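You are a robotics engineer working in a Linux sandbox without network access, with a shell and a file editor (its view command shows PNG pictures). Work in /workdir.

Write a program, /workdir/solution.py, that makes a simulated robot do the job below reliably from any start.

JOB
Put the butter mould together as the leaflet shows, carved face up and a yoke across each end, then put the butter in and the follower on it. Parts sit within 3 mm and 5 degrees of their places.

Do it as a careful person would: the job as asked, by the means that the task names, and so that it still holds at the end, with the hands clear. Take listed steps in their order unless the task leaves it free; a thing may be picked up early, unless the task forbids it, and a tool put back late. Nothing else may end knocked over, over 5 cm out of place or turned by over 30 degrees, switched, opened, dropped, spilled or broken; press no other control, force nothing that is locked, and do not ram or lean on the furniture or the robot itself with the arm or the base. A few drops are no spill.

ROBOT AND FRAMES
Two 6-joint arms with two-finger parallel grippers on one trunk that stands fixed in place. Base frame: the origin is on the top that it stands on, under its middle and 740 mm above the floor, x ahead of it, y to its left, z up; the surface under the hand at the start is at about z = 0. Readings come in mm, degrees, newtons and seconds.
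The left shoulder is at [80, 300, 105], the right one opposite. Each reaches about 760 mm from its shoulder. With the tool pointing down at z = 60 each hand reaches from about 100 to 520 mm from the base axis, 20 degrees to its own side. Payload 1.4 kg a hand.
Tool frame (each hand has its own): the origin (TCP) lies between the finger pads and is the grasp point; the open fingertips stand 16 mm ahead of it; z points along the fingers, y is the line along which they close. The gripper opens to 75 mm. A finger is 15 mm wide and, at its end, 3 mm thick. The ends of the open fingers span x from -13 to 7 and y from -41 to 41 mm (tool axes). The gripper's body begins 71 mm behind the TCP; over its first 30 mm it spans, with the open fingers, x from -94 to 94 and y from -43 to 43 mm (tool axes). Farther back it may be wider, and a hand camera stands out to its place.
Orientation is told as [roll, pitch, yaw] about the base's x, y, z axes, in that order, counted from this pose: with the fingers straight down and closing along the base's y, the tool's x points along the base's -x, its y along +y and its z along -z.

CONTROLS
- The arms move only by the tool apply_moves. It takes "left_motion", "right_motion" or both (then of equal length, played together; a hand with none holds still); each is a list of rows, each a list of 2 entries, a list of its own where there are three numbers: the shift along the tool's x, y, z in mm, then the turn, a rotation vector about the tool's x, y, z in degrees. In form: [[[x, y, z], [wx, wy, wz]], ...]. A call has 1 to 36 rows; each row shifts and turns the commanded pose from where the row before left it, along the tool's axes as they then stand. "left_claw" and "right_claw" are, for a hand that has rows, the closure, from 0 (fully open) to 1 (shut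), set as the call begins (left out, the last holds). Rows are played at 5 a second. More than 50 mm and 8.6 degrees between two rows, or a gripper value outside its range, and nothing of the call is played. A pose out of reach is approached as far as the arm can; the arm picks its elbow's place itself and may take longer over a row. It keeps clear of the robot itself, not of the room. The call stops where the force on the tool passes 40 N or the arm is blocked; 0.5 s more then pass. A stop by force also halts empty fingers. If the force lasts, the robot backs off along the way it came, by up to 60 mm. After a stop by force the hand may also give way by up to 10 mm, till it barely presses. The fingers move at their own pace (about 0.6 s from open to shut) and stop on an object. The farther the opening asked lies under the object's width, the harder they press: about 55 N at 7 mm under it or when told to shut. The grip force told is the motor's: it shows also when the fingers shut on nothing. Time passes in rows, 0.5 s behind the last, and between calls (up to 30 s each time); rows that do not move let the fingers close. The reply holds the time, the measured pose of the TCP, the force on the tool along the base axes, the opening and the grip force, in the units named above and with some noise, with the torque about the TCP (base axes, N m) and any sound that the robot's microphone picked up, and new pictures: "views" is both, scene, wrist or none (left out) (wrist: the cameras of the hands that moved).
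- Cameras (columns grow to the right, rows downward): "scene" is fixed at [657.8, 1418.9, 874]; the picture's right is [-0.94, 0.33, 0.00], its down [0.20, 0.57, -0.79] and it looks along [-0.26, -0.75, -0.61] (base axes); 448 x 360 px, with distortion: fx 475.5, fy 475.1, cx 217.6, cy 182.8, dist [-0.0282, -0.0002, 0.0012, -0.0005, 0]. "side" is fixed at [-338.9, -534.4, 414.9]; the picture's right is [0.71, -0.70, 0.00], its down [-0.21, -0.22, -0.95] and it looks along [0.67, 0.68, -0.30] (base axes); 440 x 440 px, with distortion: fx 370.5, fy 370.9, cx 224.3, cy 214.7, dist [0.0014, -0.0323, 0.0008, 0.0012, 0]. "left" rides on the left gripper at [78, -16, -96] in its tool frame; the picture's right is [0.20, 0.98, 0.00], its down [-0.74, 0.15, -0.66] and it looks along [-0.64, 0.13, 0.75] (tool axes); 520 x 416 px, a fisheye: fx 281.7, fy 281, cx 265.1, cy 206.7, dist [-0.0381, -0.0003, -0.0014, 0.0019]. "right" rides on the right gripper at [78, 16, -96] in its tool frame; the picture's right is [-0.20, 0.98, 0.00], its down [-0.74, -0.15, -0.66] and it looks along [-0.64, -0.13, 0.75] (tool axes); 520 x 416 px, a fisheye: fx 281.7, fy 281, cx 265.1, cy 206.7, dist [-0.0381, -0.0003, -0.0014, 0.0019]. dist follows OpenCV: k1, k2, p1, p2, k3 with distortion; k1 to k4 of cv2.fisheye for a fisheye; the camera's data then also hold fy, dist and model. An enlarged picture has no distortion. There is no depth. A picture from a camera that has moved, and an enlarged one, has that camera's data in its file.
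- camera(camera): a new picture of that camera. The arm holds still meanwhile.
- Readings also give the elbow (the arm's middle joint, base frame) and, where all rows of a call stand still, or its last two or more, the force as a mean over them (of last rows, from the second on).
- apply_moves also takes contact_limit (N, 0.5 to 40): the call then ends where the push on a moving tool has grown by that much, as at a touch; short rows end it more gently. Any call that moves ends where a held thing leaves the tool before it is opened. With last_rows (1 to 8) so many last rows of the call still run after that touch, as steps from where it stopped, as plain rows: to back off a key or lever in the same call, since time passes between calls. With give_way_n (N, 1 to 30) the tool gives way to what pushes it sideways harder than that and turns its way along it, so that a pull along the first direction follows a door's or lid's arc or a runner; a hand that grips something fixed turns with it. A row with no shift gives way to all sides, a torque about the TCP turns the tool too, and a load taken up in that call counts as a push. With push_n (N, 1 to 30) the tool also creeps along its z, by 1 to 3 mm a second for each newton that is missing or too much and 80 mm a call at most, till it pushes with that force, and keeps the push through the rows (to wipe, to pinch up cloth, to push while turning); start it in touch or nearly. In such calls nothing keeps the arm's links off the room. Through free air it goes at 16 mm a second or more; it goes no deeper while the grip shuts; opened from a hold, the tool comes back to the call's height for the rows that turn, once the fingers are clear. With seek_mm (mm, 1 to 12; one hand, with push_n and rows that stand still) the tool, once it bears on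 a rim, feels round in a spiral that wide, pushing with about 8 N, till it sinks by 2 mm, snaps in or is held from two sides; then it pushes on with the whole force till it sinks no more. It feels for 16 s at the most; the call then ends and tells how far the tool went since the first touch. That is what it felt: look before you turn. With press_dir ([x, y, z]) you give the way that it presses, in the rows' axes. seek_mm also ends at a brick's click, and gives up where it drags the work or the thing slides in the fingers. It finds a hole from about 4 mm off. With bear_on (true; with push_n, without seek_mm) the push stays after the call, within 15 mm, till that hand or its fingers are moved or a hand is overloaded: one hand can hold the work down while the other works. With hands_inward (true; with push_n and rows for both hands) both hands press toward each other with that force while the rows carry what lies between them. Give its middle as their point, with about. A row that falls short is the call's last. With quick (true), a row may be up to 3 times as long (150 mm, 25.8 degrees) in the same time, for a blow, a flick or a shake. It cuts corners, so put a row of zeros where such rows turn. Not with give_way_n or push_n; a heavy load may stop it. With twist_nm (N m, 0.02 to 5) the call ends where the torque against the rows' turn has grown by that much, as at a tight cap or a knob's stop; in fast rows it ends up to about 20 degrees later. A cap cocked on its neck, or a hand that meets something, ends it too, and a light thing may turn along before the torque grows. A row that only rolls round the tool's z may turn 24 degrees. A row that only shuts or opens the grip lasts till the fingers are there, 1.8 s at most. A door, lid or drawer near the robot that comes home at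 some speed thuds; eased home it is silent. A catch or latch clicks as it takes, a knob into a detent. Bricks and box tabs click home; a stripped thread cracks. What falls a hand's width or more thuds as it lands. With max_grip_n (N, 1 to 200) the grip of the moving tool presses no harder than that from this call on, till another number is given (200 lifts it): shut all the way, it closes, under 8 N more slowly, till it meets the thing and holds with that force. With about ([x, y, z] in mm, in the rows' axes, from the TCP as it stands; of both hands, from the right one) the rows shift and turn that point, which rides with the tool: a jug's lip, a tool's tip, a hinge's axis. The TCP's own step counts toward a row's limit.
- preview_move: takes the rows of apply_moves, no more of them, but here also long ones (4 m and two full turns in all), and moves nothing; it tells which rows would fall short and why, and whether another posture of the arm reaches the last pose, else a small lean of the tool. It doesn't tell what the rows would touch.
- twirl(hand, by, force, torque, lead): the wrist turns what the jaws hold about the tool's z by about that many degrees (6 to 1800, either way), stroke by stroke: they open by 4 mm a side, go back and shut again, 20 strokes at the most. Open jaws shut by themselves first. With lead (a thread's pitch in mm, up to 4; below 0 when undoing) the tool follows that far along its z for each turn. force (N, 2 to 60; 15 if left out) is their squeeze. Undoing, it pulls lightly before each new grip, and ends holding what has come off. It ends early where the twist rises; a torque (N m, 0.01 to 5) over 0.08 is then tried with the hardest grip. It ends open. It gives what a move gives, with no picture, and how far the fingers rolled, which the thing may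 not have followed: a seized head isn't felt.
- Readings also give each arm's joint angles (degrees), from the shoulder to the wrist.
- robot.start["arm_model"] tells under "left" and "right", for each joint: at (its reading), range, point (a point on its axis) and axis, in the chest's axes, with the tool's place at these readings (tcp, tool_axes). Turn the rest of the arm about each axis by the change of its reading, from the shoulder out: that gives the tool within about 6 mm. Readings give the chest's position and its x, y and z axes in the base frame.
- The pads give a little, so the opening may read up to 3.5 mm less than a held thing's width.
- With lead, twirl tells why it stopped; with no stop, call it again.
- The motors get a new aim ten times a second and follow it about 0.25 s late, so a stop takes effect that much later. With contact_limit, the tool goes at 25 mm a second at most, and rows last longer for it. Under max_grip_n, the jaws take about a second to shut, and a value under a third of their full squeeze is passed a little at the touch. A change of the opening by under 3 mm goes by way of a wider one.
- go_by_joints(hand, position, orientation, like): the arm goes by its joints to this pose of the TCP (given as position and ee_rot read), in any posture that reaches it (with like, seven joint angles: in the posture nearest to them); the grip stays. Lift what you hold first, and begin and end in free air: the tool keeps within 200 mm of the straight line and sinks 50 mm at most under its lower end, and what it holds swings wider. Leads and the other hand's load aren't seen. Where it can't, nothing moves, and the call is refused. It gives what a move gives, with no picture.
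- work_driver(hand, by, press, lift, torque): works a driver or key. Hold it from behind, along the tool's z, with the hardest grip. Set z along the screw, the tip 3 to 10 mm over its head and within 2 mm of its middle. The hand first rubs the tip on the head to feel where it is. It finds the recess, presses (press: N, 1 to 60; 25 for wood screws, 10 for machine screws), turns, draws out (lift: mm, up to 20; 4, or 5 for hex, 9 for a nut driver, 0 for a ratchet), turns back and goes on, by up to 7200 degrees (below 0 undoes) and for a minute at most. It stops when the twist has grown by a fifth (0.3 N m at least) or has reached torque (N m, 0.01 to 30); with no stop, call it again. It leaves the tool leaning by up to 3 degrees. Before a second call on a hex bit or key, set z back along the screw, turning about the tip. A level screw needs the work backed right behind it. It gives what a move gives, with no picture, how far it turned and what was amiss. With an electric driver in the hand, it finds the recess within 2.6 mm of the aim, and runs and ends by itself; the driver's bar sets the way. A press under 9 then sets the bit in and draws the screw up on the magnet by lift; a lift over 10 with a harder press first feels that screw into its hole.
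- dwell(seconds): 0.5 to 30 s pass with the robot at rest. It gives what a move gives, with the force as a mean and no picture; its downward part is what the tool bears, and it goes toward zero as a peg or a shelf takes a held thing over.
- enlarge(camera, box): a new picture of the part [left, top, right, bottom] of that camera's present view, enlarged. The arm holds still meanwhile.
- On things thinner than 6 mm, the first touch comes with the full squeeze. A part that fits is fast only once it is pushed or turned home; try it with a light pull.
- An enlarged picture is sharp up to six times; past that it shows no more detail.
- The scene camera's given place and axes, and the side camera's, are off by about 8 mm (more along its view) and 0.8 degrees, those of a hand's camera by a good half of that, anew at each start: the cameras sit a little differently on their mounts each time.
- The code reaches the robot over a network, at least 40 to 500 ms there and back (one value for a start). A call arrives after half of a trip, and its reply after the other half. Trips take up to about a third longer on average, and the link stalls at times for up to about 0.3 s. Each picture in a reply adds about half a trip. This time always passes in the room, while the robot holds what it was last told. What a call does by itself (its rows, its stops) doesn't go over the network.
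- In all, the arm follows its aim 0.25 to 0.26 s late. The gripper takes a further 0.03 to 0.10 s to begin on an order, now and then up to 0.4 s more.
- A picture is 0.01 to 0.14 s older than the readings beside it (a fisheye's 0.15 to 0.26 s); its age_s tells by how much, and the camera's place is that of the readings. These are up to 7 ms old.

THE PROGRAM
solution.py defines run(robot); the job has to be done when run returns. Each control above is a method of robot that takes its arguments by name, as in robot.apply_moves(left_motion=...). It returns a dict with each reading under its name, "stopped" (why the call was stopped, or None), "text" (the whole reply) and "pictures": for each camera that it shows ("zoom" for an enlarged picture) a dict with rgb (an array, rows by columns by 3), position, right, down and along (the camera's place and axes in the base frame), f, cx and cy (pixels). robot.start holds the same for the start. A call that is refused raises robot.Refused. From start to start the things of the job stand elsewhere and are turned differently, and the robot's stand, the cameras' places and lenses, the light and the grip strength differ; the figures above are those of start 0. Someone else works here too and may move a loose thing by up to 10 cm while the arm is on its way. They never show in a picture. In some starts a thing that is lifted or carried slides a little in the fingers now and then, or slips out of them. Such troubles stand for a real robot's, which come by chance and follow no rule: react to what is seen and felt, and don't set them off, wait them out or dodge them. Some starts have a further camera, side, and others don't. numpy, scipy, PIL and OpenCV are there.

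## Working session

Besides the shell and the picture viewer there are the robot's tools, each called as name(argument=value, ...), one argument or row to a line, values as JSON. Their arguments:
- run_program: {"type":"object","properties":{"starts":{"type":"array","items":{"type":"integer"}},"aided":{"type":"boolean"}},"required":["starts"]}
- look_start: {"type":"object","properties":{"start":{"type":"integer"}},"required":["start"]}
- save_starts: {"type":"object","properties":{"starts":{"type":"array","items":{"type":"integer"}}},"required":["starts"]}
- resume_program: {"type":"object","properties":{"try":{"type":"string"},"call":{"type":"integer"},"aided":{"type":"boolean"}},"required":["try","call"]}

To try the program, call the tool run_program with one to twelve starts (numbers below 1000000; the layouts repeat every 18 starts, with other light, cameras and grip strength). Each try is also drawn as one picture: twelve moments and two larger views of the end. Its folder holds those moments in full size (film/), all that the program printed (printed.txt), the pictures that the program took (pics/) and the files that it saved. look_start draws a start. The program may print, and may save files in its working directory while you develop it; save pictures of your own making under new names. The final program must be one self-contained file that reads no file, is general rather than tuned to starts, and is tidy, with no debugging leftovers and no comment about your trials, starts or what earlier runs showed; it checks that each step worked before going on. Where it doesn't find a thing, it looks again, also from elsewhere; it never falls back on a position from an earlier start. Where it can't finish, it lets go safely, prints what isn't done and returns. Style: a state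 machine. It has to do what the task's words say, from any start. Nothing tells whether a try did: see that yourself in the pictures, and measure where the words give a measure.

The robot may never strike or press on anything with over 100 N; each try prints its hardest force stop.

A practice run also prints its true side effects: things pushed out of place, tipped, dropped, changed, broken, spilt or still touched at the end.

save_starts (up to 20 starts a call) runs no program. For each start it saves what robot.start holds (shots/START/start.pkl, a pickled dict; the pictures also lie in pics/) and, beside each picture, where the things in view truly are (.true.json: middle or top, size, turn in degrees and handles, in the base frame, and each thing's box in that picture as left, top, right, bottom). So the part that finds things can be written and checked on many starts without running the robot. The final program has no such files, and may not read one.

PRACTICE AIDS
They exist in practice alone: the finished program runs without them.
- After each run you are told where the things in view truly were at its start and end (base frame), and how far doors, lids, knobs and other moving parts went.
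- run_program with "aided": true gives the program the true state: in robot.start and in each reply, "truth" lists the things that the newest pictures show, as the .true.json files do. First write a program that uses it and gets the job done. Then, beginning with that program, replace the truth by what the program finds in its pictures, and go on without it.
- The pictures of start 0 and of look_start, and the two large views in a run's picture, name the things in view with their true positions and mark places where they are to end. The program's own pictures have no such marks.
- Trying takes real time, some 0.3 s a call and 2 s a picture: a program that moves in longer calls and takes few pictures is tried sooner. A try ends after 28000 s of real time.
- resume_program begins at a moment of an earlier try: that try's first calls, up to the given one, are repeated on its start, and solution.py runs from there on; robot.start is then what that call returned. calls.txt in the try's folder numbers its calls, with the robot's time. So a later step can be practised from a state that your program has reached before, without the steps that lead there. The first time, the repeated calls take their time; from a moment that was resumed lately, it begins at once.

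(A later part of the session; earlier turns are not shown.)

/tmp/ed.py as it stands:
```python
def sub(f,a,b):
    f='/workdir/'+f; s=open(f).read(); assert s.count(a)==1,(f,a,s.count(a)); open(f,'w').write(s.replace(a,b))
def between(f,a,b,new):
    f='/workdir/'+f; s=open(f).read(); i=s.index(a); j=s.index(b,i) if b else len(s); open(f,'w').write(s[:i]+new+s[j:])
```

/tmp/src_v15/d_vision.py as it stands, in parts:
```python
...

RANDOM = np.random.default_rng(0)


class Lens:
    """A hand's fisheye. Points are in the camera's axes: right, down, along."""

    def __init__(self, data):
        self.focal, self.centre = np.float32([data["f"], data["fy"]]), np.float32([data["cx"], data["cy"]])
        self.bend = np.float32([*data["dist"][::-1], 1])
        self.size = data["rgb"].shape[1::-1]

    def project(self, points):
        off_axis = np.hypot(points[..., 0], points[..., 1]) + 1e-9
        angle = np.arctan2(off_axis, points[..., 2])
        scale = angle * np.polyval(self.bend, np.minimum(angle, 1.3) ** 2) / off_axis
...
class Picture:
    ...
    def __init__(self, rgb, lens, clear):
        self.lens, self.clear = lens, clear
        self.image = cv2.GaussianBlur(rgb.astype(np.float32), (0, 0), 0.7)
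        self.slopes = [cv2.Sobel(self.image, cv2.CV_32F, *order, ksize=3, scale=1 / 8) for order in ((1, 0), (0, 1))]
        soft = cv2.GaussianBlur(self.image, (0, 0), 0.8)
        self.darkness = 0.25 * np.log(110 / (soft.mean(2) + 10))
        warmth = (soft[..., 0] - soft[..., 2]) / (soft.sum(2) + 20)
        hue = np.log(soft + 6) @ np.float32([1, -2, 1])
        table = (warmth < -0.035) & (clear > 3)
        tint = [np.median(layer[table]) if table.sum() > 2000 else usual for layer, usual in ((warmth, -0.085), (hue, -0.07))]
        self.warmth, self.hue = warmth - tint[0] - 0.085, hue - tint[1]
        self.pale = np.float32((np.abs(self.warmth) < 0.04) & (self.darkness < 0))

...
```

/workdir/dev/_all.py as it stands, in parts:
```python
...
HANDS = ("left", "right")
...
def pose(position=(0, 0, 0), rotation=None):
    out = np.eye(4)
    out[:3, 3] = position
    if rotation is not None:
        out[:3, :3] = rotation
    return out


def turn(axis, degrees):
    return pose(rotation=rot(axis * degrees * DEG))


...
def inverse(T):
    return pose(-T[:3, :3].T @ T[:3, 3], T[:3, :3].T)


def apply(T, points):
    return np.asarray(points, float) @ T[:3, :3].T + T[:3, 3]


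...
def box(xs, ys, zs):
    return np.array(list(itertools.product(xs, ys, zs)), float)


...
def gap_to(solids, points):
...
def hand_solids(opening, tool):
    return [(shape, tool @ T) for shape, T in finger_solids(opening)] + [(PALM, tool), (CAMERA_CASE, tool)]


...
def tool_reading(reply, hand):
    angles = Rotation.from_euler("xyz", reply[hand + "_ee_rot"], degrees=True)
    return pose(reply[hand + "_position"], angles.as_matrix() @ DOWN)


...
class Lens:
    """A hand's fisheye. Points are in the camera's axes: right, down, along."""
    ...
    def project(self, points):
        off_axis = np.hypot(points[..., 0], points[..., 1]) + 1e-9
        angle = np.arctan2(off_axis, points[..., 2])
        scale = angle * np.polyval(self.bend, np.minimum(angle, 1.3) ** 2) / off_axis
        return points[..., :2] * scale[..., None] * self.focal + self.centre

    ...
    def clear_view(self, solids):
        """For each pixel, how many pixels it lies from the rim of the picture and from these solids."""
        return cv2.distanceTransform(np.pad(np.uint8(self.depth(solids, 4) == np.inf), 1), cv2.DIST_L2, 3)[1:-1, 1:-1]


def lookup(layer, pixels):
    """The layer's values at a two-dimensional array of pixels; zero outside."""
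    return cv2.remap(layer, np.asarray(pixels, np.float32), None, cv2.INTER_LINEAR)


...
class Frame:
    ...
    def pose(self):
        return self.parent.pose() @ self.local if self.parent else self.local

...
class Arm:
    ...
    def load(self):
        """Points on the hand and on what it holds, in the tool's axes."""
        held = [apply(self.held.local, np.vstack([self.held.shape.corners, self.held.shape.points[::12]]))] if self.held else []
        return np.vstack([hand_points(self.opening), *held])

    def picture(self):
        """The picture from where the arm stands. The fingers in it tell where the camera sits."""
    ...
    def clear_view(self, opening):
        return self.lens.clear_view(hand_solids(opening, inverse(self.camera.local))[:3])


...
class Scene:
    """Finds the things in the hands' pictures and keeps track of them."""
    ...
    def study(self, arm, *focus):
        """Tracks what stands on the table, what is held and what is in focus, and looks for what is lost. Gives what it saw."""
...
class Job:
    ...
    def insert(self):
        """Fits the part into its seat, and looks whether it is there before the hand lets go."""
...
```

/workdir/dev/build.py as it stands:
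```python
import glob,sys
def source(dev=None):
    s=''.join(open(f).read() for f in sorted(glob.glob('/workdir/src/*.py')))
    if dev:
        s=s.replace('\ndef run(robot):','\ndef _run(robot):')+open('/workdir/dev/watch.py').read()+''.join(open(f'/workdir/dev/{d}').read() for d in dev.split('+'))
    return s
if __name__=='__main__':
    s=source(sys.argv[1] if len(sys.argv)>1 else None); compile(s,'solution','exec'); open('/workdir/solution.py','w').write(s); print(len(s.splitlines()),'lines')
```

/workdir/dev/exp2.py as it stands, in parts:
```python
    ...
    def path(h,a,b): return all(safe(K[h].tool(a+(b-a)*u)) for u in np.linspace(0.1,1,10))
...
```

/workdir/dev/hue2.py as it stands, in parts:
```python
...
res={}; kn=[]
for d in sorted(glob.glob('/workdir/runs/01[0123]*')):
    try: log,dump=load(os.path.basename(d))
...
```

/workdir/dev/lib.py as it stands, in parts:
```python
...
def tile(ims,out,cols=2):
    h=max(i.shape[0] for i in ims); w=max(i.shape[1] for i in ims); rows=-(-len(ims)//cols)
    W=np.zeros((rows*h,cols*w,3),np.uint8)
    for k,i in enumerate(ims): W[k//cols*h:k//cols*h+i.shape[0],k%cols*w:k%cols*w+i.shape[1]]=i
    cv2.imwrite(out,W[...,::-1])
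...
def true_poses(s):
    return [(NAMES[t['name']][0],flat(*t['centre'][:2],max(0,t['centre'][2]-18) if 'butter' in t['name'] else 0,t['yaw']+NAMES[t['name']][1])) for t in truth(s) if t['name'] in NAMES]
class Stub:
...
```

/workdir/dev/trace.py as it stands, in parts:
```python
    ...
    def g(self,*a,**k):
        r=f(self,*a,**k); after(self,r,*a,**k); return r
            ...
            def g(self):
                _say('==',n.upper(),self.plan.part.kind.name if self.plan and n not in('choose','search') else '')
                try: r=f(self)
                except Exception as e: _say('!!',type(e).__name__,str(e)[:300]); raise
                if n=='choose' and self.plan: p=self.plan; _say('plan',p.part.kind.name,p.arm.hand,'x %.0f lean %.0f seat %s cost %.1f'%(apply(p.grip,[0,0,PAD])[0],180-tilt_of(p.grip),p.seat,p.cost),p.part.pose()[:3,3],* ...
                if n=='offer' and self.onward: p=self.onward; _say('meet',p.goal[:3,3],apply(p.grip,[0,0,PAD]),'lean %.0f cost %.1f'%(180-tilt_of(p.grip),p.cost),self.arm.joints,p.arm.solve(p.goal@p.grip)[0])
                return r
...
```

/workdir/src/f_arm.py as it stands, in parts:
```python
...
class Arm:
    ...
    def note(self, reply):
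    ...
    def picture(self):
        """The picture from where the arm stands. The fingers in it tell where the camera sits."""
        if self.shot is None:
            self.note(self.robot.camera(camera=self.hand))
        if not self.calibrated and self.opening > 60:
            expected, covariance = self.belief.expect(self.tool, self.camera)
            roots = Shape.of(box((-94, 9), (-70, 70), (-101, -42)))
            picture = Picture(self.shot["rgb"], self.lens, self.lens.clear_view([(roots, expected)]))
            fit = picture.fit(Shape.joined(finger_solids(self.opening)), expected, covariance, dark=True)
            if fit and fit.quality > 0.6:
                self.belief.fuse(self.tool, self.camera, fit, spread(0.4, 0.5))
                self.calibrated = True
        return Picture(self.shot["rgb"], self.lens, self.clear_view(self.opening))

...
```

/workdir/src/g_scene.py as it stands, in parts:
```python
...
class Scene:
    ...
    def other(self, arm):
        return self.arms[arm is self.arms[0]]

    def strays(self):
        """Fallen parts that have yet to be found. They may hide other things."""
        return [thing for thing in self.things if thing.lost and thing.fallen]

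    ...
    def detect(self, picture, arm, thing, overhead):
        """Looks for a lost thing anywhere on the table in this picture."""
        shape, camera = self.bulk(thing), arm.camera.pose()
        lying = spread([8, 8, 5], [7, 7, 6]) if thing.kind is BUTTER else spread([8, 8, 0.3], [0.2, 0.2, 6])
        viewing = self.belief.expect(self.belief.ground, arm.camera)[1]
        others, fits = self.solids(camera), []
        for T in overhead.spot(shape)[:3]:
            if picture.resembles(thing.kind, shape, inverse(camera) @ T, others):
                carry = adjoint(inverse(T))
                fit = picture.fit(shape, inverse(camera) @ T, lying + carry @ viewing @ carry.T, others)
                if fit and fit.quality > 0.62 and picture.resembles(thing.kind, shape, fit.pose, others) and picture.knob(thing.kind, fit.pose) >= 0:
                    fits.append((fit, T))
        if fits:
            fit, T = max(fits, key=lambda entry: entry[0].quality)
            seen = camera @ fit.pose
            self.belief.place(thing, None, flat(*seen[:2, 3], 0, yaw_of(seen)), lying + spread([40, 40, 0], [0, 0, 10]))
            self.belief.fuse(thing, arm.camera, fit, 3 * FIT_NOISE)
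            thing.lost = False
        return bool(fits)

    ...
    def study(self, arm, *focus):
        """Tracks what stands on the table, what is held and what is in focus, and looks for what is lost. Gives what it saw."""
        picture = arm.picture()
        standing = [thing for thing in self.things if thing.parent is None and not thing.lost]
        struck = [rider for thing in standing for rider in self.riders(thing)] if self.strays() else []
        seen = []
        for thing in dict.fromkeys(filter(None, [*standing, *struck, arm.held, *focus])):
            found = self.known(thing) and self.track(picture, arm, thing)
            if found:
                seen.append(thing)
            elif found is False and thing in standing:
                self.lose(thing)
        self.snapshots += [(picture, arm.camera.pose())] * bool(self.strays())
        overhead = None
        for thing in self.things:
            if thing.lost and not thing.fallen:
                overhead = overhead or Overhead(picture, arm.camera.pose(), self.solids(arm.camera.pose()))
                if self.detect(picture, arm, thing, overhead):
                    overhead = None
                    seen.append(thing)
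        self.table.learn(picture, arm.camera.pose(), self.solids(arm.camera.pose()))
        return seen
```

save_starts(
  starts=[1039,1040,1041,1042,1043,1044,1045,1046,1047,1048,1049,1050,1051,1052,1053,1054,1055,1056,1057,1058],
)

```text
shots/1039: start.pkl, pics/000_scene.true.json, pics/000_right.true.json, pics/000_left.true.json, pics/000_side.true.json
shots/1040: start.pkl, pics/000_scene.true.json, pics/000_right.true.json, pics/000_left.true.json, pics/000_side.true.json
shots/1041: start.pkl, pics/000_scene.true.json, pics/000_right.true.json, pics/000_left.true.json, pics/000_side.true.json
shots/1042: start.pkl, pics/000_scene.true.json, pics/000_right.true.json, pics/000_left.true.json, pics/000_side.true.json
shots/1043: start.pkl, pics/000_scene.true.json, pics/000_right.true.json, pics/000_left.true.json, pics/000_side.true.json
shots/1044: start.pkl, pics/000_scene.true.json, pics/000_right.true.json, pics/000_left.true.json, pics/000_side.true.json
shots/1045: start.pkl, pics/000_scene.true.json, pics/000_right.true.json, pics/000_left.true.json, pics/000_side.true.json
shots/1046: start.pkl, pics/000_scene.true.json, pics/000_right.true.json, pics/000_left.true.json, pics/000_side.true.json
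shots/1047: start.pkl, pics/000_scene.true.json, pics/000_right.true.json, pics/000_left.true.json, pics/000_side.true.json
shots/1048: start.pkl, pics/000_scene.true.json, pics/000_right.true.json, pics/000_left.true.json, pics/000_side.true.json
shots/1049: start.pkl, pics/000_scene.true.json, pics/000_right.true.json, pics/000_left.true.json, pics/000_side.true.json
shots/1050: start.pkl, pics/000_scene.true.json, pics/000_right.true.json, pics/000_left.true.json, pics/000_side.true.json
shots/1051: start.pkl, pics/000_scene.true.json, pics/000_right.true.json, pics/000_left.true.json, pics/000_side.true.json
shots/1052: start.pkl, pics/000_scene.true.json, pics/000_right.true.json, pics/000_left.true.json, pics/000_side.true.json
shots/1053: start.pkl, pics/000_scene.true.json, pics/000_right.true.json, pics/000_left.true.json, pics/000_side.true.json
shots/1054: start.pkl, pics/000_scene.true.json, pics/000_right.true.json, pics/000_left.true.json, pics/000_side.true.json
shots/1055: start.pkl, pics/000_scene.true.json, pics/000_right.true.json, pics/000_left.true.json, pics/000_side.true.json
shots/1056: start.pkl, pics/000_scene.true.json, pics/000_right.true.json, pics/000_left.true.json, pics/000_side.true.json
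shots/1057: start.pkl, pics/000_scene.true.json, pics/000_right.true.json, pics/000_left.true.json, pics/000_side.true.json
shots/1058: start.pkl, pics/000_scene.true.json, pics/000_right.true.json, pics/000_left.true.json, pics/000_side.true.json
```

```bash
cd /workdir/dev; cat > cast.py <<'EOF'
from lib import *
rows=[]
starts={int(os.path.basename(d)):pickle.load(open(d+'/start.pkl','rb')) for d in glob.glob('/workdir/shots/*')}
for f in glob.glob('/workdir/runs/01[0-9]*/log.pkl'):
    s=int(f.split('start')[1].split('/')[0])
    if s not in starts: starts[s]=pickle.load(open(f,'rb'))[0][2]
pickle.dump(starts,open('starts.pkl','wb'))
for s,st in sorted(starts.items()):
    for h in HANDS:
        p=st['pictures'][h]; L=Lens(p); cam=pose(p['position'],np.column_stack([p[w] for w in('right','down','along')]))
        clear=L.clear_view(hand_solids(75,inverse(cam)@tool_reading(st,h))[:3])
        P=box(np.arange(150,480,6),np.arange(-480,700,6),(0,)); px=L.project(apply(inverse(cam),P)); px=px[lookup(clear,px[None])[0]>15]
        im=cv2.GaussianBlur(p['rgb'].astype(np.float32),(0,0),1.1); c=lookup(im,px[None])[0]
        w=(c[:,0]-c[:,2])/(c.sum(1)+20); m=w<np.percentile(w,60); t=np.median(c[m],0)
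        hue=np.log(t+6)@[1,-2,1]
        rows.append((s,h,np.median(w[m]),hue,t.mean(),*np.percentile(w[m],[5,95]),np.percentile(w,97)))
rows.sort(key=lambda r:r[2]); print(len(rows))
A=np.array([r[2:] for r in rows]); print('warm',np.percentile(A[:,0],[0,2,10,50,90,98,100]).round(3)*100,'hue',np.percentile(A[:,1],[0,2,10,50,90,98,100]),'light',np.percentile(A[:,2],[0,2,10,50,90,98,100]))
for r in rows[:6]+rows[-12:]: print(r[0],r[1],*['%.3f'%x for x in r[2:]])
ex=rows[:3]+rows[-3:]+sorted(rows,key=lambda r:r[3])[:2]+sorted(rows,key=lambda r:r[3])[-2:]+sorted(rows,key=lambda r:r[4])[:1]+sorted(rows,key=lambda r:r[4])[-1:]
print([(r[0],r[1]) for r in ex])
tile([cv2.resize(starts[r[0]]['pictures'][r[1]]['rgb'],None,fx=.7,fy=.7) for r in ex],'/tmp/show.png',4)
EOF
timeout 500 python3 cast.py
```

```text
240
warm [-22.6 -12.2 -11.   -8.7  -6.5  -4.8  -0.5] hue [-0.19 -0.11 -0.1  -0.07 -0.04  0.01  0.04] light [ 86.28 110.87 117.62 138.08 159.63 176.11 202.76]
301 right -0.226 -0.193 122.061 -0.234 -0.224 0.017
1000 right -0.135 -0.105 114.917 -0.141 -0.131 -0.030
1057 left -0.133 -0.088 140.255 -0.143 -0.125 0.254
301 left -0.130 -0.065 138.626 -0.140 -0.119 0.256
1049 right -0.123 -0.036 111.816 -0.131 -0.117 0.228
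1049 left -0.122 -0.051 128.103 -0.127 -0.115 0.247
8 right -0.055 -0.078 142.664 -0.065 -0.051 0.206
7 left -0.054 -0.068 139.505 -0.070 -0.028 0.268
1015 left -0.053 -0.092 149.259 -0.066 -0.017 0.271
1006 left -0.051 -0.076 173.975 -0.069 -0.043 0.344
1034 left -0.050 -0.030 141.398 -0.060 -0.043 0.334
203 right -0.049 -0.111 148.938 -0.057 -0.046 0.288
205 left -0.049 -0.088 117.525 -0.061 -0.014 0.291
10 left -0.045 -0.071 147.127 -0.054 -0.038 0.323
305 left -0.045 -0.030 133.253 -0.055 -0.039 0.318
101 right -0.043 -0.056 174.207 -0.054 -0.040 0.318
1028 left -0.024 -0.027 172.423 -0.043 -0.005 0.330
310 left -0.005 -0.025 151.074 -0.013 0.003 0.415
[(301, 'right'), (1000, 'right'), (1057, 'left'), (101, 'right'), (1028, 'left'), (310, 'left'), (301, 'right'), (100, 'right'), (1047, 'left'), (111, 'left'), (1055, 'left'), (204, 'left')]
```

View /tmp/show.png

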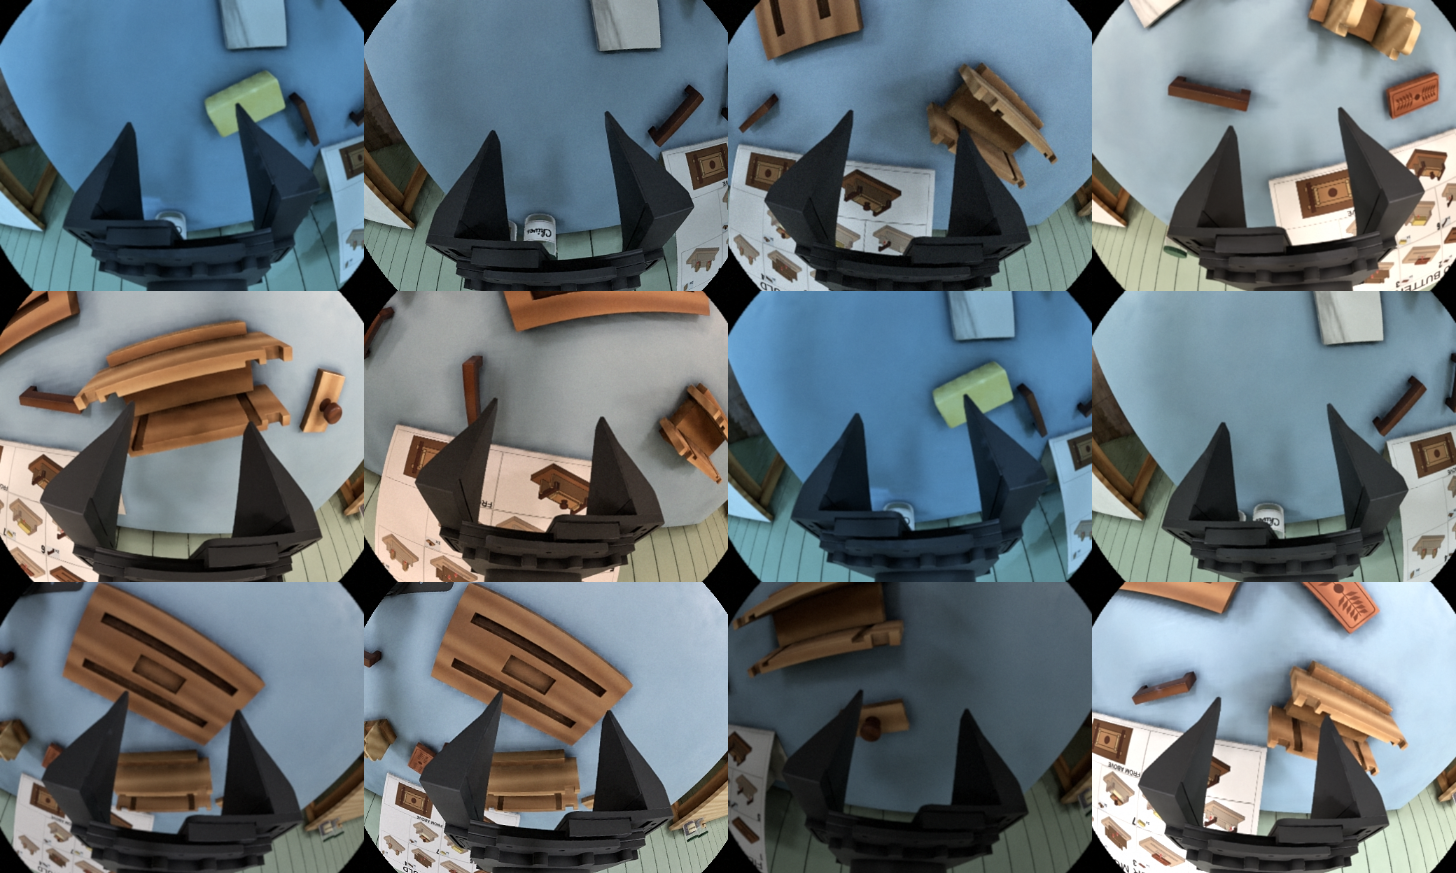

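```bash
cd /workdir/dev; cat > detall.py <<'EOF'
from lib import *
from multiprocessing import Pool
starts=pickle.load(open('starts.pkl','rb'))
def one(s):
    S=Scene(Stub(starts[s])); out=[]; TP=true_poses(s)
    for arm in S.arms: S.study(arm)
    for t in S.things:
        if t.parent is None and not t.lost:
            d=min([np.linalg.norm((G-t.pose())[:2,3]) for k,G in TP if k is t.kind]+[999]); out.append((t.kind.name,d))
    return s,out,[a.calibrated for a in S.arms]
if __name__=='__main__':
    R=Pool(os.cpu_count()).map(one,sorted(starts))
    import collections
    print('good',collections.Counter(n for s,o,c in R for n,d in o if d<40),sum(d<40 for s,o,c in R for n,d in o))
    print('bad',[(s,n,int(d)) for s,o,c in R for n,d in o if d>=40]); print('uncal',[(s,c) for s,o,c in R if not all(c)])
    print([(s,[n for n,d in o]) for s,o,c in R if s in(301,310,1028,1055,204)])
EOF
nproc; time timeout 550 python3 detall.py
cat > /tmp/e18.py <<'EOF'
import sys; sys.path.insert(0,'/tmp')
from ed import *
sub('src/d_vision.py','''RANDOM = np.random.default_rng(0)

''','''RANDOM = np.random.default_rng(0)
TABLE = np.float32([118, 141, 156])     # every picture is balanced so that the blue table has this colour


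def warmth_of(colours):
    return (colours[..., 0] - colours[..., 2]) / (colours.sum(-1) + 20)

''')
sub('src/d_vision.py','''        self.size = data["rgb"].shape[1::-1]
''','''        self.size = data["rgb"].shape[1::-1]
        colours = cv2.blur(np.float32(data["rgb"]), (7, 7)).reshape(-1, 3)
        colours = colours[colours.sum(1) > np.percentile(colours.sum(1), 45)]
        self.table = np.median(colours[warmth_of(colours) < np.percentile(warmth_of(colours), 25)], axis=0)     # the coolest thing in view
''')
between('src/d_vision.py','''        self.image = cv2.GaussianBlur(rgb''','''        self.pale =''','''        sharp, soft = (cv2.GaussianBlur(np.float32(rgb), (0, 0), blur) for blur in (0.7, 1.06))
        table = (warmth_of(soft * TABLE / lens.table) < -0.035) & (clear > 3)
        gain = TABLE / (np.median(soft[table], axis=0) if table.sum() > 2000 else lens.table)
        self.image, soft = gain * sharp, gain * soft
        self.slopes = [cv2.Sobel(self.image, cv2.CV_32F, *order, ksize=3, scale=1 / 8) for order in ((1, 0), (0, 1))]
        self.darkness = 0.25 * np.log(110 / (soft.mean(2) + 10))
        self.warmth, self.hue = warmth_of(soft), np.log((soft + 6) / (TABLE + 6)) @ np.float32([1, -2, 1])
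''')
sub('src/f_arm.py','self.note(self.robot.camera(camera=self.hand))','self.shot = self.robot.camera(camera=self.hand)["pictures"][self.hand]')
EOF
python3 /tmp/e18.py; time timeout 300 python3 detall.py
```

```text
2
good Counter({'yoke': 159, 'side board holder': 108, 'butter': 46, 'base': 27, 'follower': 25, 'print block': 19, 'end board holder': 12}) 396
bad [(1035, 'follower', 412)]
uncal []
[(204, ['side board holder', 'print block', 'yoke', 'yoke']), (301, ['side board holder', 'butter', 'yoke', 'yoke']), (310, []), (1028, ['side board holder', 'follower', 'butter', 'yoke', 'yoke']), (1055, ['side board holder', 'end board holder', 'print block', 'follower', 'yoke'])]
good Counter({'yoke': 159, 'side board holder': 110, 'butter': 44, 'base': 28, 'follower': 25, 'print block': 18, 'end board holder': 12}) 396
bad [(1046, 'yoke', 97)]
uncal []
[(204, ['side board holder', 'yoke', 'yoke']), (301, ['side board holder', 'butter', 'yoke', 'yoke']), (310, ['side board holder']), (1028, ['side board holder', 'follower', 'yoke', 'yoke']), (1055, ['side board holder', 'end board holder', 'print block', 'follower', 'yoke'])]
real	3m38.649s
user	6m27.921s
sys	0m36.171s

real	3m45.280s
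user	6m43.408s
sys	0m35.328s
```

```bash
cd /workdir/dev; cat > /tmp/e19.py <<'EOF'
import sys; sys.path.insert(0,'/tmp')
from ed import *
sub('src/g_scene.py','''            thing.lost = False
        return bool(fits)''','''            for other in self.standing():
                other.lost = gap_to([(shape, thing.pose())], apply(other.pose(), other.shape.points)) < -8
            thing.lost = False
        return bool(fits)''')
sub('src/g_scene.py','''    def strays(self):''','''    def standing(self):
        return [thing for thing in self.things if thing.parent is None and not thing.lost]

    def strays(self):''')
sub('src/g_scene.py','''        picture = arm.picture()
        standing = [thing for thing in self.things if thing.parent is None and not thing.lost]
''','''        picture, standing = arm.picture(), self.standing()
''')
sub('src/g_scene.py','"""Looks for a lost thing anywhere on the table in this picture."""','"""Looks for a lost thing anywhere on the table in this picture. What was thought to stand in its place is lost in turn."""')
EOF
python3 /tmp/e19.py; cat > /tmp/t310.py <<'EOF'
import sys; sys.path.insert(0,'/workdir/dev')
from show import *
log,dump=load('017_start310'); S=Scene(Stub(log[0][2]))
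for c,h,*_ in dump[:14]:
    arm=S.arms[h=='right']
    if c: arm.note(log[c][2])
    seen=S.study(arm); print(c,h,[t.kind.name for t in seen])
for t in S.standing(): print(t.kind.name,t.pose()[:3,3].round())
EOF
(timeout 280 python3 /tmp/t310.py > /tmp/o1.txt 2>&1 &) ; sed -i "s#runs/01\[0123\]\*#runs/01[367]*#" hue2.py; timeout 280 python3 hue2.py; sleep 5; cat /tmp/o1.txt
```

```text
206 butte -0.27..-0.27 follo -0.03..-0.02 print 0.24..0.27 yoke 0.16..0.26
207 butte -0.23..-0.23 print 0.22..0.26 yoke 0.15..0.24
208 butte -0.21..-0.18 follo -0.02..-0.01 yoke 0.14..0.28
209 butte -0.15..-0.15 follo -0.01..0.00 print 0.23..0.25 yoke 0.19..0.22
300 butte -0.26..-0.26 follo -0.01..-0.01 print 0.22..0.27 yoke 0.16..0.29
301 butte -0.25..-0.25 follo -0.00..0.02 print 0.25..0.27 yoke 0.21..0.33
302 butte -0.26..-0.26 follo 0.01..0.02 print 0.21..0.28 yoke 0.16..0.29
303 butte -0.28..-0.28 follo 0.02..0.02 print 0.22..0.26 yoke 0.19..0.32
304 butte -0.24..-0.24 follo -0.01..-0.01 print 0.22..0.26 yoke 0.12..0.24
305 butte -0.23..-0.23 follo -0.05..-0.01 print 0.22..0.24 yoke 0.19..0.26
306 butte -0.19..-0.14 follo -0.01..-0.01 print 0.23..0.26 yoke 0.18..0.23
307 butte -0.21..-0.21 follo -0.01..-0.00 print 0.22..0.25 yoke 0.21..0.29
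310 butte -0.18..-0.18 yoke 0.21..0.21
311 butte -0.19..-0.19 follo -0.01..0.00 print 0.19..0.27 yoke 0.18..0.24
312 butte -0.17..-0.16 follo -0.00..0.00 print 0.22..0.25 yoke 0.14..0.28
313 follo -0.03..-0.03 print 0.22..0.24 yoke 0.18..0.26
314 butte -0.24..-0.23 follo -0.02..0.01 print 0.23..0.28 yoke 0.17..0.28
315 follo -0.00..-0.00 print 0.25..0.27 yoke 0.21..0.32
follower [-0.12 -0.04  0.03  0.15  0.19  0.23  0.27] [0.14 0.14 0.15 0.19 0.24 0.25 0.26]
butter [-0.16 -0.15 -0.12 -0.04  0.    0.01  0.01] [-0.35 -0.33 -0.29 -0.22 -0.16 -0.11 -0.11]
print block [-0.27 -0.11 -0.08  0.01  0.13  0.15  0.17] [0.01 0.12 0.17 0.24 0.32 0.36 0.37]
0 left ['side board holder']
0 right []
2 left ['side board holder', 'end board holder', 'print block', 'yoke', 'yoke']
3 left ['end board holder', 'yoke']
4 left ['side board holder', 'print block', 'base']
5 left ['yoke']
6 left ['base', 'end board holder', 'yoke', 'yoke']
8 right []
9 right ['butter']
10 right ['end board holder', 'butter', 'yoke']
11 right []
13 left ['base', 'side board holder']
14 left ['base', 'side board holder', 'follower']
15 left ['base', 'side board holder', 'print block', 'follower']
base [250. 322.  -0.]
side board holder [409. 562.  -0.]
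end board holder [273.  70.  -0.]
print block [280. 756.  -0.]
follower [ 29. 455.   0.]
butter [193. -91.   3.]
yoke [454. 214.  -0.]
yoke [379.  24.  -0.]
```

```bash
cd /workdir; for s in 312 313 315; do echo "--- $s"; grep -B22 -m1 "not in its seat" runs/017_start$s/trace.txt | grep -v "== " | cut -c1-140; done
```

```text
--- 312
[50 125s]    glide want [ 2.7 -9.5  4.5] got [-0.4 -1.9  3.1] [8.7 2.2 0.2] F [-2.8  2.1  6.4]
[51 126s]    glide want [ 4.2 -9.1  4.5] got [-0.2 -1.5  3.6] [8.5 1.1 0.3] F [ 1.3  4.1 14.7]
[52 127s]    glide want [ 4.5 -8.8  4.5] got [ 0.1 -1.6  3.7] [8.9 1.1 0.3] F [-1.5  1.7 14.3]
[53 128s]    glide want [ 4.8 -8.7  6.1] got [ 1.  -1.6  4.7] [8.8 1.1 0.5] F [-0.3  1.8 -1.1]
[54 129s]    glide want [ 4.5 -8.8  4.1] got [ 0.5 -1.4  3.8] [8.8 1.  0.4] F [ 0.   3.  15.8]
[55 130s]    glide want [ 4.6 -2.8  5.7] got [-0.8 -1.4  4.3] [9.9 1.2 0.2] F [-0.7 -1.8  2.5]
[56 132s]    glide want [6.  0.4 5.7] got [-0.3 -1.   3.9] [10.5  1.3  0.2] F [-2.  -3.3  3.9]
[57 133s]    glide want [6.9 3.3 5.7] got [ 0.6 -0.1  4.2] [10.9  1.3  0.1] F [-2.1 -2.9  3.4]
[58 134s]    glide want [6.5 5.2 5.7] got [0.6 2.  4.6] [10.9  1.1  0.1] F [-1.7 -2.2  1. ]
[59 136s]    glide want [6.5 5.2 5.7] got [2.1 3.  5.1] [0.4 0.9 0.1] F [0.  1.  1.1]
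[60 137s]    glide want [5.6 5.  5.7] got [0.8 3.2 4.8] [ 0.3  1.  -0.2] F [1.2 0.4 1.2]
[61 138s]    glide want [5.7 4.2 5.7] got [1.9 3.  4.9] [0.2 0.9 0.1] F [1.6 1.1 1.5]
[62 139s]    glide want [5.  2.6 3.7] got [1.7 3.3 4.2] [-0.1  0.7 -0.1] F [0.7 0.1 5.2]
[63 140s]    glide want [ 1.7 -0.2 -2.9] got [1.7 4.3 2.3] [-0.5 -0.  -0.1] F [ 0.7  1.3 22.6]
[64 146s]    glide want [ 1.2 -2.7 -0.3] got [4.  2.9 4.1] [-0.4 -0.5 -0.2] F [-3.2  0.3 14. ]
[65 147s]    glide want [ 0.   0.  -2.5] got [2.2 3.4 3.7] [-0.2 -0.5 -0.3] F [ 1.9  1.4 16.4]
[66 152s]    glide want [ 1.6 -3.1  0.3] got [3.5 2.5 4.1] [-0.4 -0.6 -0.2] F [-3.5  0.3 10.6]
[67 153s]    glide want [ 0.   0.  -2.5] got [2.5 2.9 3.6] [ 0.  -0.6 -0.3] F [-0.1  2.  14.7]
[68 155s]    glide want [2.5 2.9 3.6] got [3.  2.9 3.8] [ 0.2 -0.6 -0.2] F [0.7 2.  8.5]
[68 155s]   track base True s2.5 q0.88 [ 2.4  3.7 -0.5  0.2  0.  -0.2]
[68 155s]   track side board True s2.5 q0.86 [ 2.1  0.2 -0.8 -0.1 -2.6  0.4]
[68 155s]   HELDFIT side board m5.4 [-0.1  0.2  3.3  0.4 -1.2  0.2]
[68 155s] !! Setback the side board is not in its seat yet
--- 313
[47 124s]    glide want [ 6.  -5.8  4.4] got [-2.2 -2.7  2.6] [9.4 2.9 0.3] F [-3.3  1.7  4.9]
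[48 125s]    glide want [ 9.1 -6.5  4.4] got [-1.8 -3.1  1.4] [9.1 3.6 0.1] F [-3.9  0.4  3.6]
[49 127s]    glide want [ 9.4 -7.6  4.4] got [-0.2 -3.   2.8] [8.8 1.8 0.1] F [0.4 0.3 5.5]
[50 128s]    glide want [ 8.4 -7.6  4.4] got [-0.2 -2.9  2.8] [8.7 1.8 0.1] F [1.  2.3 5.6]
[51 128s]    glide want [ 8.4 -7.6  4.4] got [-0.2 -2.9  2.8] [8.7 1.8 0.1] F [0.9 0.9 4.7]
[52 129s]    glide want [ 8.4 -7.6  4.4] got [-0.1 -2.9  3. ] [8.7 1.7 0.1] F [0.2 1.1 5.5]
[53 131s]    glide want [ 8.4 -1.6  4.4] got [ 0.1 -1.3  3.1] [ 9.9  1.6 -0.2] F [-0.7 -1.8  4.1]
[54 132s]    glide want [7.8 0.6 4.4] got [ 0.6 -0.2  3.4] [10.3  1.5 -0.2] F [-0.4 -2.8  2.6]
[55 133s]    glide want [7.4 2.1 4.4] got [0.6 0.1 3.3] [10.6  1.4 -0.1] F [ 0.9 -3.3  2.4]
[56 134s]    glide want [6.9 3.6 4.4] got [0.7 0.5 3.8] [10.8  1.2 -0. ] F [ 2.  -3.8  2.4]
[57 137s]    glide want [6.6 4.8 4.4] got [1.1 1.6 2.5] [0.7 1.1 0.4] F [-1.8  0.1  3.1]
[58 138s]    glide want [6.3 5.9 4.4] got [1.4 3.1 2.5] [0.6 1.1 0.1] F [ 1.6 -1.5  0.3]
[59 139s]    glide want [6.3 4.6 2.4] got [1.7 1.7 1.8] [0.7 1.  0.3] F [-0.6  0.2  6.5]
[60 140s]    glide want [ 2.6  1.7 -3.5] got [1.6 1.2 0.9] [0.1 0.6 0.2] F [ 0.4 -0.1 23.1]
[61 146s]    glide want [ 1.2 -2.7 -0.6] got [3.  1.7 2.9] [-0.9 -0.1 -0.2] F [-3.5  0.2  9.6]
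[62 146s]    glide want [ 0.  -0.  -2.5] got [3.4 1.9 2.4] [-0.7 -0.3 -0.2] F [-0.  -0.6 17.5]
[63 152s]    glide want [ 1.6 -3.1 -0.6] got [3.7 1.  2.9] [-0.7 -0.4 -0.1] F [-4.   0.5  9.2]
[64 153s]    glide want [ 0.  -0.  -2.5] got [3.9 1.6 2.4] [-0.5 -0.5 -0.2] F [ 1.9  0.  13.7]
[65 154s]    glide want [3.9 1.6 2.4] got [4.  1.8 3. ] [-0.6 -0.5 -0.1] F [ 0.4 -0.6  9.6]
[65 154s]   track base True s1.6 q0.94 [ 1.7  2.3  0.2  0.3 -0.1  0.1]
[65 154s]   track side board True s4.5 q0.74 [ 4.2 -0.4  1.7 -0.5 -3.4  0.3] q0.81 [ 5.2  0.1  2.6  0.  -4.4  0.2]
[65 154s]   HELDFIT side board m9.5 [ 2.1  0.1  4.1 -0.8 -3.3  0.1]
[65 154s] !! Setback the side board is not in its seat yet
--- 315
[99 215s]    glide want [ 7.5 -1.   2.4] got [-1.6 -4.8  3.8] [10.9  3.4 -0.2] F [-2.9  0.4  4.6]
[100 216s]    glide want [ 9.6 -1.1  2.4] got [-0.2 -2.6  3.8] [10.7  1.9  0.2] F [1.5 1.2 0.8]
[101 217s]    glide want [ 9.2 -1.6  2.4] got [ 0.4 -4.   4.1] [10.7  1.8  0.1] F [1.8 1.7 1.1]
[102 218s]    glide want [ 9.3 -1.5  0.5] got [ 0.8 -3.8  3.7] [10.7  1.7 -0. ] F [2.  1.6 6.1]
[103 219s]    glide want [9.3 4.5 0.5] got [-0.3 -2.   3.4] [11.9  2.   0.2] F [-0.6 -1.   4.2]
[104 220s]    glide want [8.6 4.9 0.5] got [-0.6 -0.   3. ] [11.5  2.  -0.5] F [ 3.3 -0.2  1.1]
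[105 221s]    glide want [8.4 5.  0.5] got [-0.6 -0.   3. ] [11.5  2.  -0.5] F [2.2 0.5 0.2]
[106 222s]    glide want [8.2 5.1 0.5] got [-0.4 -0.   3.3] [11.4  1.8 -0.6] F [3.2 1.3 2.1]
[107 224s]    glide want [7.9 5.3 0.5] got [ 0.1 -0.8  4.5] [ 1.5  1.8 -0.6] F [1.2 0.6 7.3]
[108 224s]    glide want [6.9 6.  0.5] got [-0.9  1.4  4.5] [ 1.4  1.8 -0.2] F [4.2 0.7 5.3]
[109 225s]    glide want [7.4 5.6 0.5] got [-0.2  0.4  4.6] [ 1.4  1.8 -0.4] F [-2.2 -1.3  9.8]
[110 226s]    glide want [ 7.1  4.6 -1.5] got [-0.4  0.3  4. ] [ 0.9  1.8 -0.4] F [ 1.8  0.8 16.8]
[111 227s]    glide want [ 3.2  1.6 -0.8] got [-0.3  0.5  5.2] [ 0.2  1.3 -0.4] F [5.5 2.4 9.8]
[112 233s]    glide want [1.  0.4 4.8] got [-1.5  2.1  7.5] [-0.4  0.7 -0.7] F [-0.9  0.6  5.5]
[113 234s]    glide want [ 0.  -0.   2.2] got [-0.4  2.5  4.9] [-0.3  0.4 -0.3] F [5.3 0.5 6.7]
[114 235s]    glide want [ 0.2 -0.8 -2.5] got [3.  1.3 1.7] [-0.5 -0.1 -0.3] F [ 0.7  0.8 14. ]
[115 240s]    glide want [ 1.4 -0.  -1. ] got [-0.8 -0.2  0.5] [ 0.2  0.7 -0.4] F [-3.6 -2.2  2.4]
[116 241s]    glide want [ 0.  -0.  -2.5] got [-1.8  1.2 -0.3] [ 0.1  0.6 -0.1] F [2.1 0.5 3.1]
[117 242s]    glide want [-1.8  1.2 -0.3] got [-1.6  0.9  0.4] [ 0.1  0.6 -0.1] F [-2.9 -0.6  3.4]
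[117 242s]   track base True s1.2 q0.84 [ 1.9  0.8 -0.5 -0.2 -0.  -0. ]
[117 242s]   track side board True s1.1 q0.80 [-0.9  0.1  0.4  0.1  1.2 -0.1]
[117 242s]   HELDFIT side board m4.9 [-0.5  0.1  2.1  0.2  1.6 -0.1]
[117 242s] !! Setback the side board is not in its seat yet
```

```bash
cd /workdir; cat > dev/ins2.py <<'EOF'
"""ins2.py kind runs: z/Fz after each step"""
import sys,re,glob
kind=sys.argv[1]
for pat in sys.argv[2:]:
  for d in sorted(glob.glob(f'/workdir/runs/{pat}')):
    T=open(d+'/trace.txt').read()
    for m in re.finditer(r'\[(\d+) \d+s\] == INSERT '+kind+r'[^\n]*\n(.*?)(?===|\Z)',T,re.S):
        b=m[2]; st=re.findall(r'want \[(.*?)\] got \[(.*?)\] \[(.*?)\] F \[(.*?)\]',b); n=int(sys.argv[0] and 99)
        miss=re.findall(r'MISS \[(.*?)\]',T[max(0,m.start()-120):m.start()]); miss=' '.join(miss[0].split()[i] for i in(0,1,5)) if miss else ''
        print(d[-3:],m[1],'FAIL' if '!!' in b else 'ok  ','('+miss+')',' '.join('%.1f/%.0f'%(float(g.split()[2]),float(F.split()[2])) for w,g,r,F in st[1:]),'|',' '.join(re.findall(r'SPLAY (\S+)',b)+re.findall(r'HELDFIT.*? (m\S+)',b)))
EOF
python3 dev/ins2.py 'side board' '016*' '017*' | cut -c1-230; python3 dev/ins2.py 'end board' '017*' | cut -c1-260
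```

```text
300 37 ok   () 6.9/-0 6.2/-2 6.0/0 4.9/3 5.4/1 5.8/-0 6.1/1 5.8/3 5.6/2 5.5/1 4.7/-2 6.1/-2 6.3/-2 5.2/-2 0.5/-0 | 
300 65 ok   () 7.7/3 7.4/4 7.6/4 7.5/2 7.5/1 7.5/1 7.2/1 7.3/-1 7.9/-1 8.2/-1 5.5/-0 6.4/-2 6.5/-0 3.6/-2 -0.4/5 | 
301 36 ok   () 6.7/5 7.0/2 8.0/4 8.0/4 8.9/3 9.2/2 9.2/4 9.1/2 9.0/8 9.3/7 8.1/0 4.5/-0 -0.5/7 | 
301 62 ok   () 6.5/2 5.5/2 5.2/4 5.2/-0 6.3/5 6.4/5 6.2/2 6.0/3 6.5/-0 6.9/-0 7.7/-2 7.9/-1 4.5/-0 -0.8/4 | 
302 36 ok   () 6.8/11 6.7/8 6.7/6 5.2/9 6.5/9 6.7/8 7.4/6 6.7/4 6.8/3 6.9/2 8.3/12 8.4/10 8.4/10 8.3/15 8.6/16 6.0/-0 2.6/0 -0.0/11 | 
302 67 ok   () 6.5/4 6.8/-0 6.9/1 6.8/1 6.4/1 6.8/2 6.8/-1 6.4/-0 6.2/1 6.2/-0 5.5/-1 5.4/0 5.4/-1 3.1/-0 -2.9/2 | 
303 41 ok   () 8.7/7 8.4/6 8.3/6 7.7/7 8.5/3 8.7/4 8.4/3 8.7/7 7.8/2 8.0/4 9.3/9 9.1/7 9.2/4 9.0/11 9.1/11 6.0/-0 3.3/-1 0.5/11 | 
303 72 ok   () 8.6/5 8.4/5 8.2/4 8.2/6 7.9/1 8.0/1 8.0/2 8.0/1 7.9/1 7.9/2 5.8/-1 5.8/-1 5.8/-2 2.1/0 -1.8/0 | 
304 45 ok   () 7.2/3 7.5/5 7.5/4 7.4/3 7.8/4 7.8/3 7.3/3 6.9/2 5.3/-1 5.6/-2 5.8/-1 4.1/-1 -1.1/-1 | 
304 71 ok   () 8.9/3 8.0/6 7.9/4 7.9/6 8.2/1 9.1/1 8.8/0 9.7/-1 10.2/-1 10.8/-2 8.2/-0 8.2/-1 6.2/-0 -0.2/6 | 
305 40 ok   () 7.4/5 7.1/6 7.0/5 6.4/5 7.7/6 7.8/4 7.6/3 7.7/1 8.3/1 9.0/3 5.5/0 4.3/0 -0.2/5 | 
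305 66 ok   () 8.1/5 8.2/5 8.2/3 7.9/5 7.7/2 7.9/1 7.8/3 8.0/2 7.4/2 7.6/-0 6.0/-2 6.3/-2 6.3/-2 3.6/-1 -1.8/2 | 
306 38 ok   () 6.6/8 6.2/5 6.1/6 5.8/4 6.0/3 5.7/2 6.4/0 7.3/0 7.5/3 8.5/4 6.8/6 6.7/4 6.9/1 5.0/9 3.7/18 0.3/0 -2.1/8 | 
306 68 ok   () 7.2/11 6.3/4 6.5/4 6.7/0 8.2/4 7.9/0 8.1/-0 8.4/1 8.8/1 9.1/1 7.4/-2 7.4/-0 5.3/5 0.9/19 2.1/-0 -0.5/8 | 
307 35 ok   () 7.6/4 6.7/6 6.7/5 6.7/2 6.6/-1 6.6/-1 6.9/-2 6.8/-1 7.2/-1 7.2/0 7.2/-1 3.8/1 -1.4/2 | 
307 61 ok   () 8.9/5 7.9/4 7.1/6 6.6/6 7.4/4 7.6/4 7.3/1 7.3/1 7.6/2 8.4/2 8.8/6 9.3/4 5.6/0 -0.6/11 | 
311 47 ok   (0. 0. 0.) 6.6/5 7.0/-2 5.9/12 5.0/5 4.6/5 4.2/6 3.6/10 3.9/10 3.8/12 4.1/10 4.5/5 4.7/3 4.8/-1 4.8/0 5.6/10 5.1/11 5.0/12 3.7/1 -2.7/6 -2.8/4 | m2.4
311 79 ok   (0. 0. 0.) 5.7/2 5.5/3 5.2/1 1.6/10 2.0/-2 1.7/0 2.7/6 2.7/6 2.9/6 2.9/5 3.4/5 3.7/2 4.2/1 4.4/2 3.5/-1 3.7/0 1.6/-0 -1.7/6 -1.5/3 | m1.8
312 42 FAIL (0. 0. 0.) 6.5/5 6.2/1 6.2/9 4.6/8 3.9/5 3.1/6 3.6/15 3.7/14 4.7/-1 3.8/16 4.3/2 3.9/4 4.2/3 4.6/1 5.1/1 4.8/1 4.9/2 4.2/5 2.3/23 4.1/14 3.7/16 4.1/11 3.6/15 3.8/8 | m5.4
312 70 ok   () 5.1/4 4.6/1 4.0/5 3.1/4 2.4/5 2.1/3 3.5/10 4.2/10 4.1/8 4.0/8 4.2/7 4.1/4 4.2/3 4.3/4 3.7/-0 3.7/3 3.6/4 1.5/10 0.8/24 3.4/10 3.3/16 1.4/5 0.5/5 0.4/3 | m1.7
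312 106 ok   (0. 0. 0.) 8.0/10 6.4/5 6.8/-0 7.3/5 7.1/3 5.9/12 5.9/1 6.1/2 6.0/1 6.0/0 6.9/12 6.9/5 6.1/1 2.6/0 -1.7/8 -1.3/3 | m1.2
313 40 FAIL (0. 0. 0.) 6.4/4 6.9/-1 5.0/4 3.2/5 2.6/5 1.4/4 2.8/6 2.8/6 2.8/5 3.0/6 3.1/4 3.4/3 3.3/2 3.8/2 2.5/3 2.5/0 1.8/6 0.9/23 2.9/10 2.4/18 2.9/9 2.4/14 3.0/10 | m9.5
313 67 ok   () 6.5/6 6.7/-1 6.1/11 6.1/1 5.9/3 5.8/3 6.5/9 6.8/6 5.9/0 6.4/0 6.7/4 6.9/5 7.6/8 4.7/1 4.9/0 2.8/-0 -0.2/10 0.2/4 | m1.5
313 97 ok   (0. 0. 0.) 7.8/7 8.0/1 7.1/13 7.3/6 6.5/8 6.4/6 7.2/8 7.4/8 7.2/4 6.8/9 7.2/3 7.3/3 9.0/9 9.0/10 8.5/8 4.2/13 -0.4/8 0.1/8 | m1.2
314 41 ok   (0. 0. 0.) 6.4/8 7.7/1 7.2/5 6.3/4 5.1/6 5.2/4 5.8/4 5.8/6 5.4/5 5.2/1 4.8/5 4.8/5 2.9/-1 3.1/-2 -0.1/0 -1.9/4 -2.1/3 | m1.5
314 70 ok   (0. 0. 0.) 7.9/4 7.2/6 6.4/5 6.6/4 6.6/2 6.9/1 6.2/10 6.3/3 6.4/3 6.4/3 6.4/2 7.3/8 7.2/10 7.2/10 6.4/10 2.1/-2 -0.7/12 -0.7/10 | m1.5
315 54 ok   (0. 0. 0.) 7.9/4 7.3/-1 6.1/4 6.1/4 4.9/3 4.7/4 5.0/2 5.4/2 4.4/6 4.3/4 4.6/4 4.5/2 4.7/3 4.8/4 5.8/10 5.8/8 6.1/8 5.5/14 6.3/10 8.2/6 6.8/12 4.4/0 3.1/-1 -0.9/5 -0.9/-2 | m1.0
315 91 FAIL (0. 0. 0.) 7.0/4 7.2/-2 6.9/1 5.1/5 4.4/5 3.8/5 3.8/1 4.1/1 3.7/6 3.4/4 3.0/1 3.0/0 3.3/2 4.5/7 4.5/5 4.6/10 4.0/17 5.2/10 7.5/6 4.9/7 1.7/14 0.5/2 -0.3/3 0.4/3 | m4.9
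315 119 ok   () 6.3/-1 5.9/4 7.1/3 6.2/2 6.1/1 6.0/2 5.9/6 5.5/5 5.1/4 5.9/6 5.8/6 6.0/4 6.4/4 7.2/2 6.9/4 6.1/0 3.1/-0 -2.3/6 -1.8/5 | m1.6
311 117 FAIL (2. 0. 5.7) 54.3/-0 50.9/2 50.3/7 50.6/3 50.7/3 50.5/3 53.8/10 53.9/9 54.0/10 53.9/9 54.4/9 54.3/8 54.6/8 54.7/8 54.2/12 54.3/11 54.3/12 53.4/20 50.1/16 50.3/8 49.7/11 49.6/9 49.7/9 | 
311 146 FAIL () 52.9/-0 51.1/2 51.1/6 51.1/0 51.1/0 51.1/-1 53.6/12 53.7/8 53.7/8 53.3/12 53.6/6 51.7/0 51.8/-1 50.6/-2 50.0/2 47.1/1 38.8/0 31.8/-0 24.4/1 | 
312 137 FAIL (2.6 0. -4.) 53.3/1 51.0/1 50.5/6 50.4/2 50.1/3 49.9/3 53.5/11 53.5/13 53.9/10 54.0/5 53.9/6 53.9/6 53.9/5 54.4/13 54.5/13 54.6/13 52.6/22 48.3/19 48.0/3 47.2/10 38.3/2 37.1/12 29.8/12 | 
312 169 FAIL ()  | 
312 185 FAIL () 54.7/6 54.6/6 54.6/6 54.5/9 54.3/8 54.4/5 54.8/4 54.5/-1 53.3/-1 53.1/-1 50.5/0 41.1/1 32.8/-1 24.9/-0 | 
313 129 FAIL (-3. 0. 5.2) 54.0/-0 49.4/3 49.2/1 49.1/4 50.2/-2 49.6/2 49.1/4 48.9/6 49.1/2 49.9/1 49.7/0 49.8/-0 48.4/-0 48.4/-1 48.4/-1 45.0/1 34.8/-0 30.1/1 24.4/1 | 
314 106 FAIL (-2.8 0. -4.7) 55.1/3 54.2/12 52.3/0 53.3/-0 54.6/3 55.1/5 55.0/3 54.6/4 55.0/4 55.0/3 54.9/2 54.9/3 54.4/4 54.4/3 54.4/2 53.3/11 52.7/12 55.0/6 53.4/10 54.7/5 53.0/14 | 
314 131 FAIL () 53.6/1 50.1/-1 48.3/5 48.8/-2 49.0/2 49.3/1 48.7/-0 47.7/10 48.0/5 48.2/3 48.4/2 48.4/2 48.2/-2 44.8/1 33.2/1 29.7/-0 23.7/0 | 
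315 187 FAIL (-2.8 0. -2.6) 56.1/5 55.6/2 55.5/8 55.4/5 55.4/6 55.5/4 55.4/3 55.4/7 55.5/6 55.4/7 55.7/4 55.7/4 56.0/4 55.5/3 55.5/5 55.4/4 55.4/4 53.7/14 53.6/12 55.2/3 54.3/12 55.6/6 54.1/11 | 
315 214 FAIL () 53.2/1 50.6/4 50.8/3 50.3/3 54.9/8 55.1/9 55.4/7 55.3/8 55.8/5 55.9/2 55.9/4 55.9/4 55.3/4 55.4/4 55.4/4 54.8/14 55.0/14 56.6/4 56.1/11 56.8/4 56.2/11 | 
315 239 FAIL () 53.5/1 49.2/-0 48.7/3 48.3/0 48.5/0 48.6/1 48.4/-0 48.4/0 47.0/7 47.0/6 47.7/1 47.7/-0 48.0/-0 48.2/1 48.7/1 48.7/0 48.6/0 44.5/1 34.4/0 29.9/1 25.3/0 | 
```

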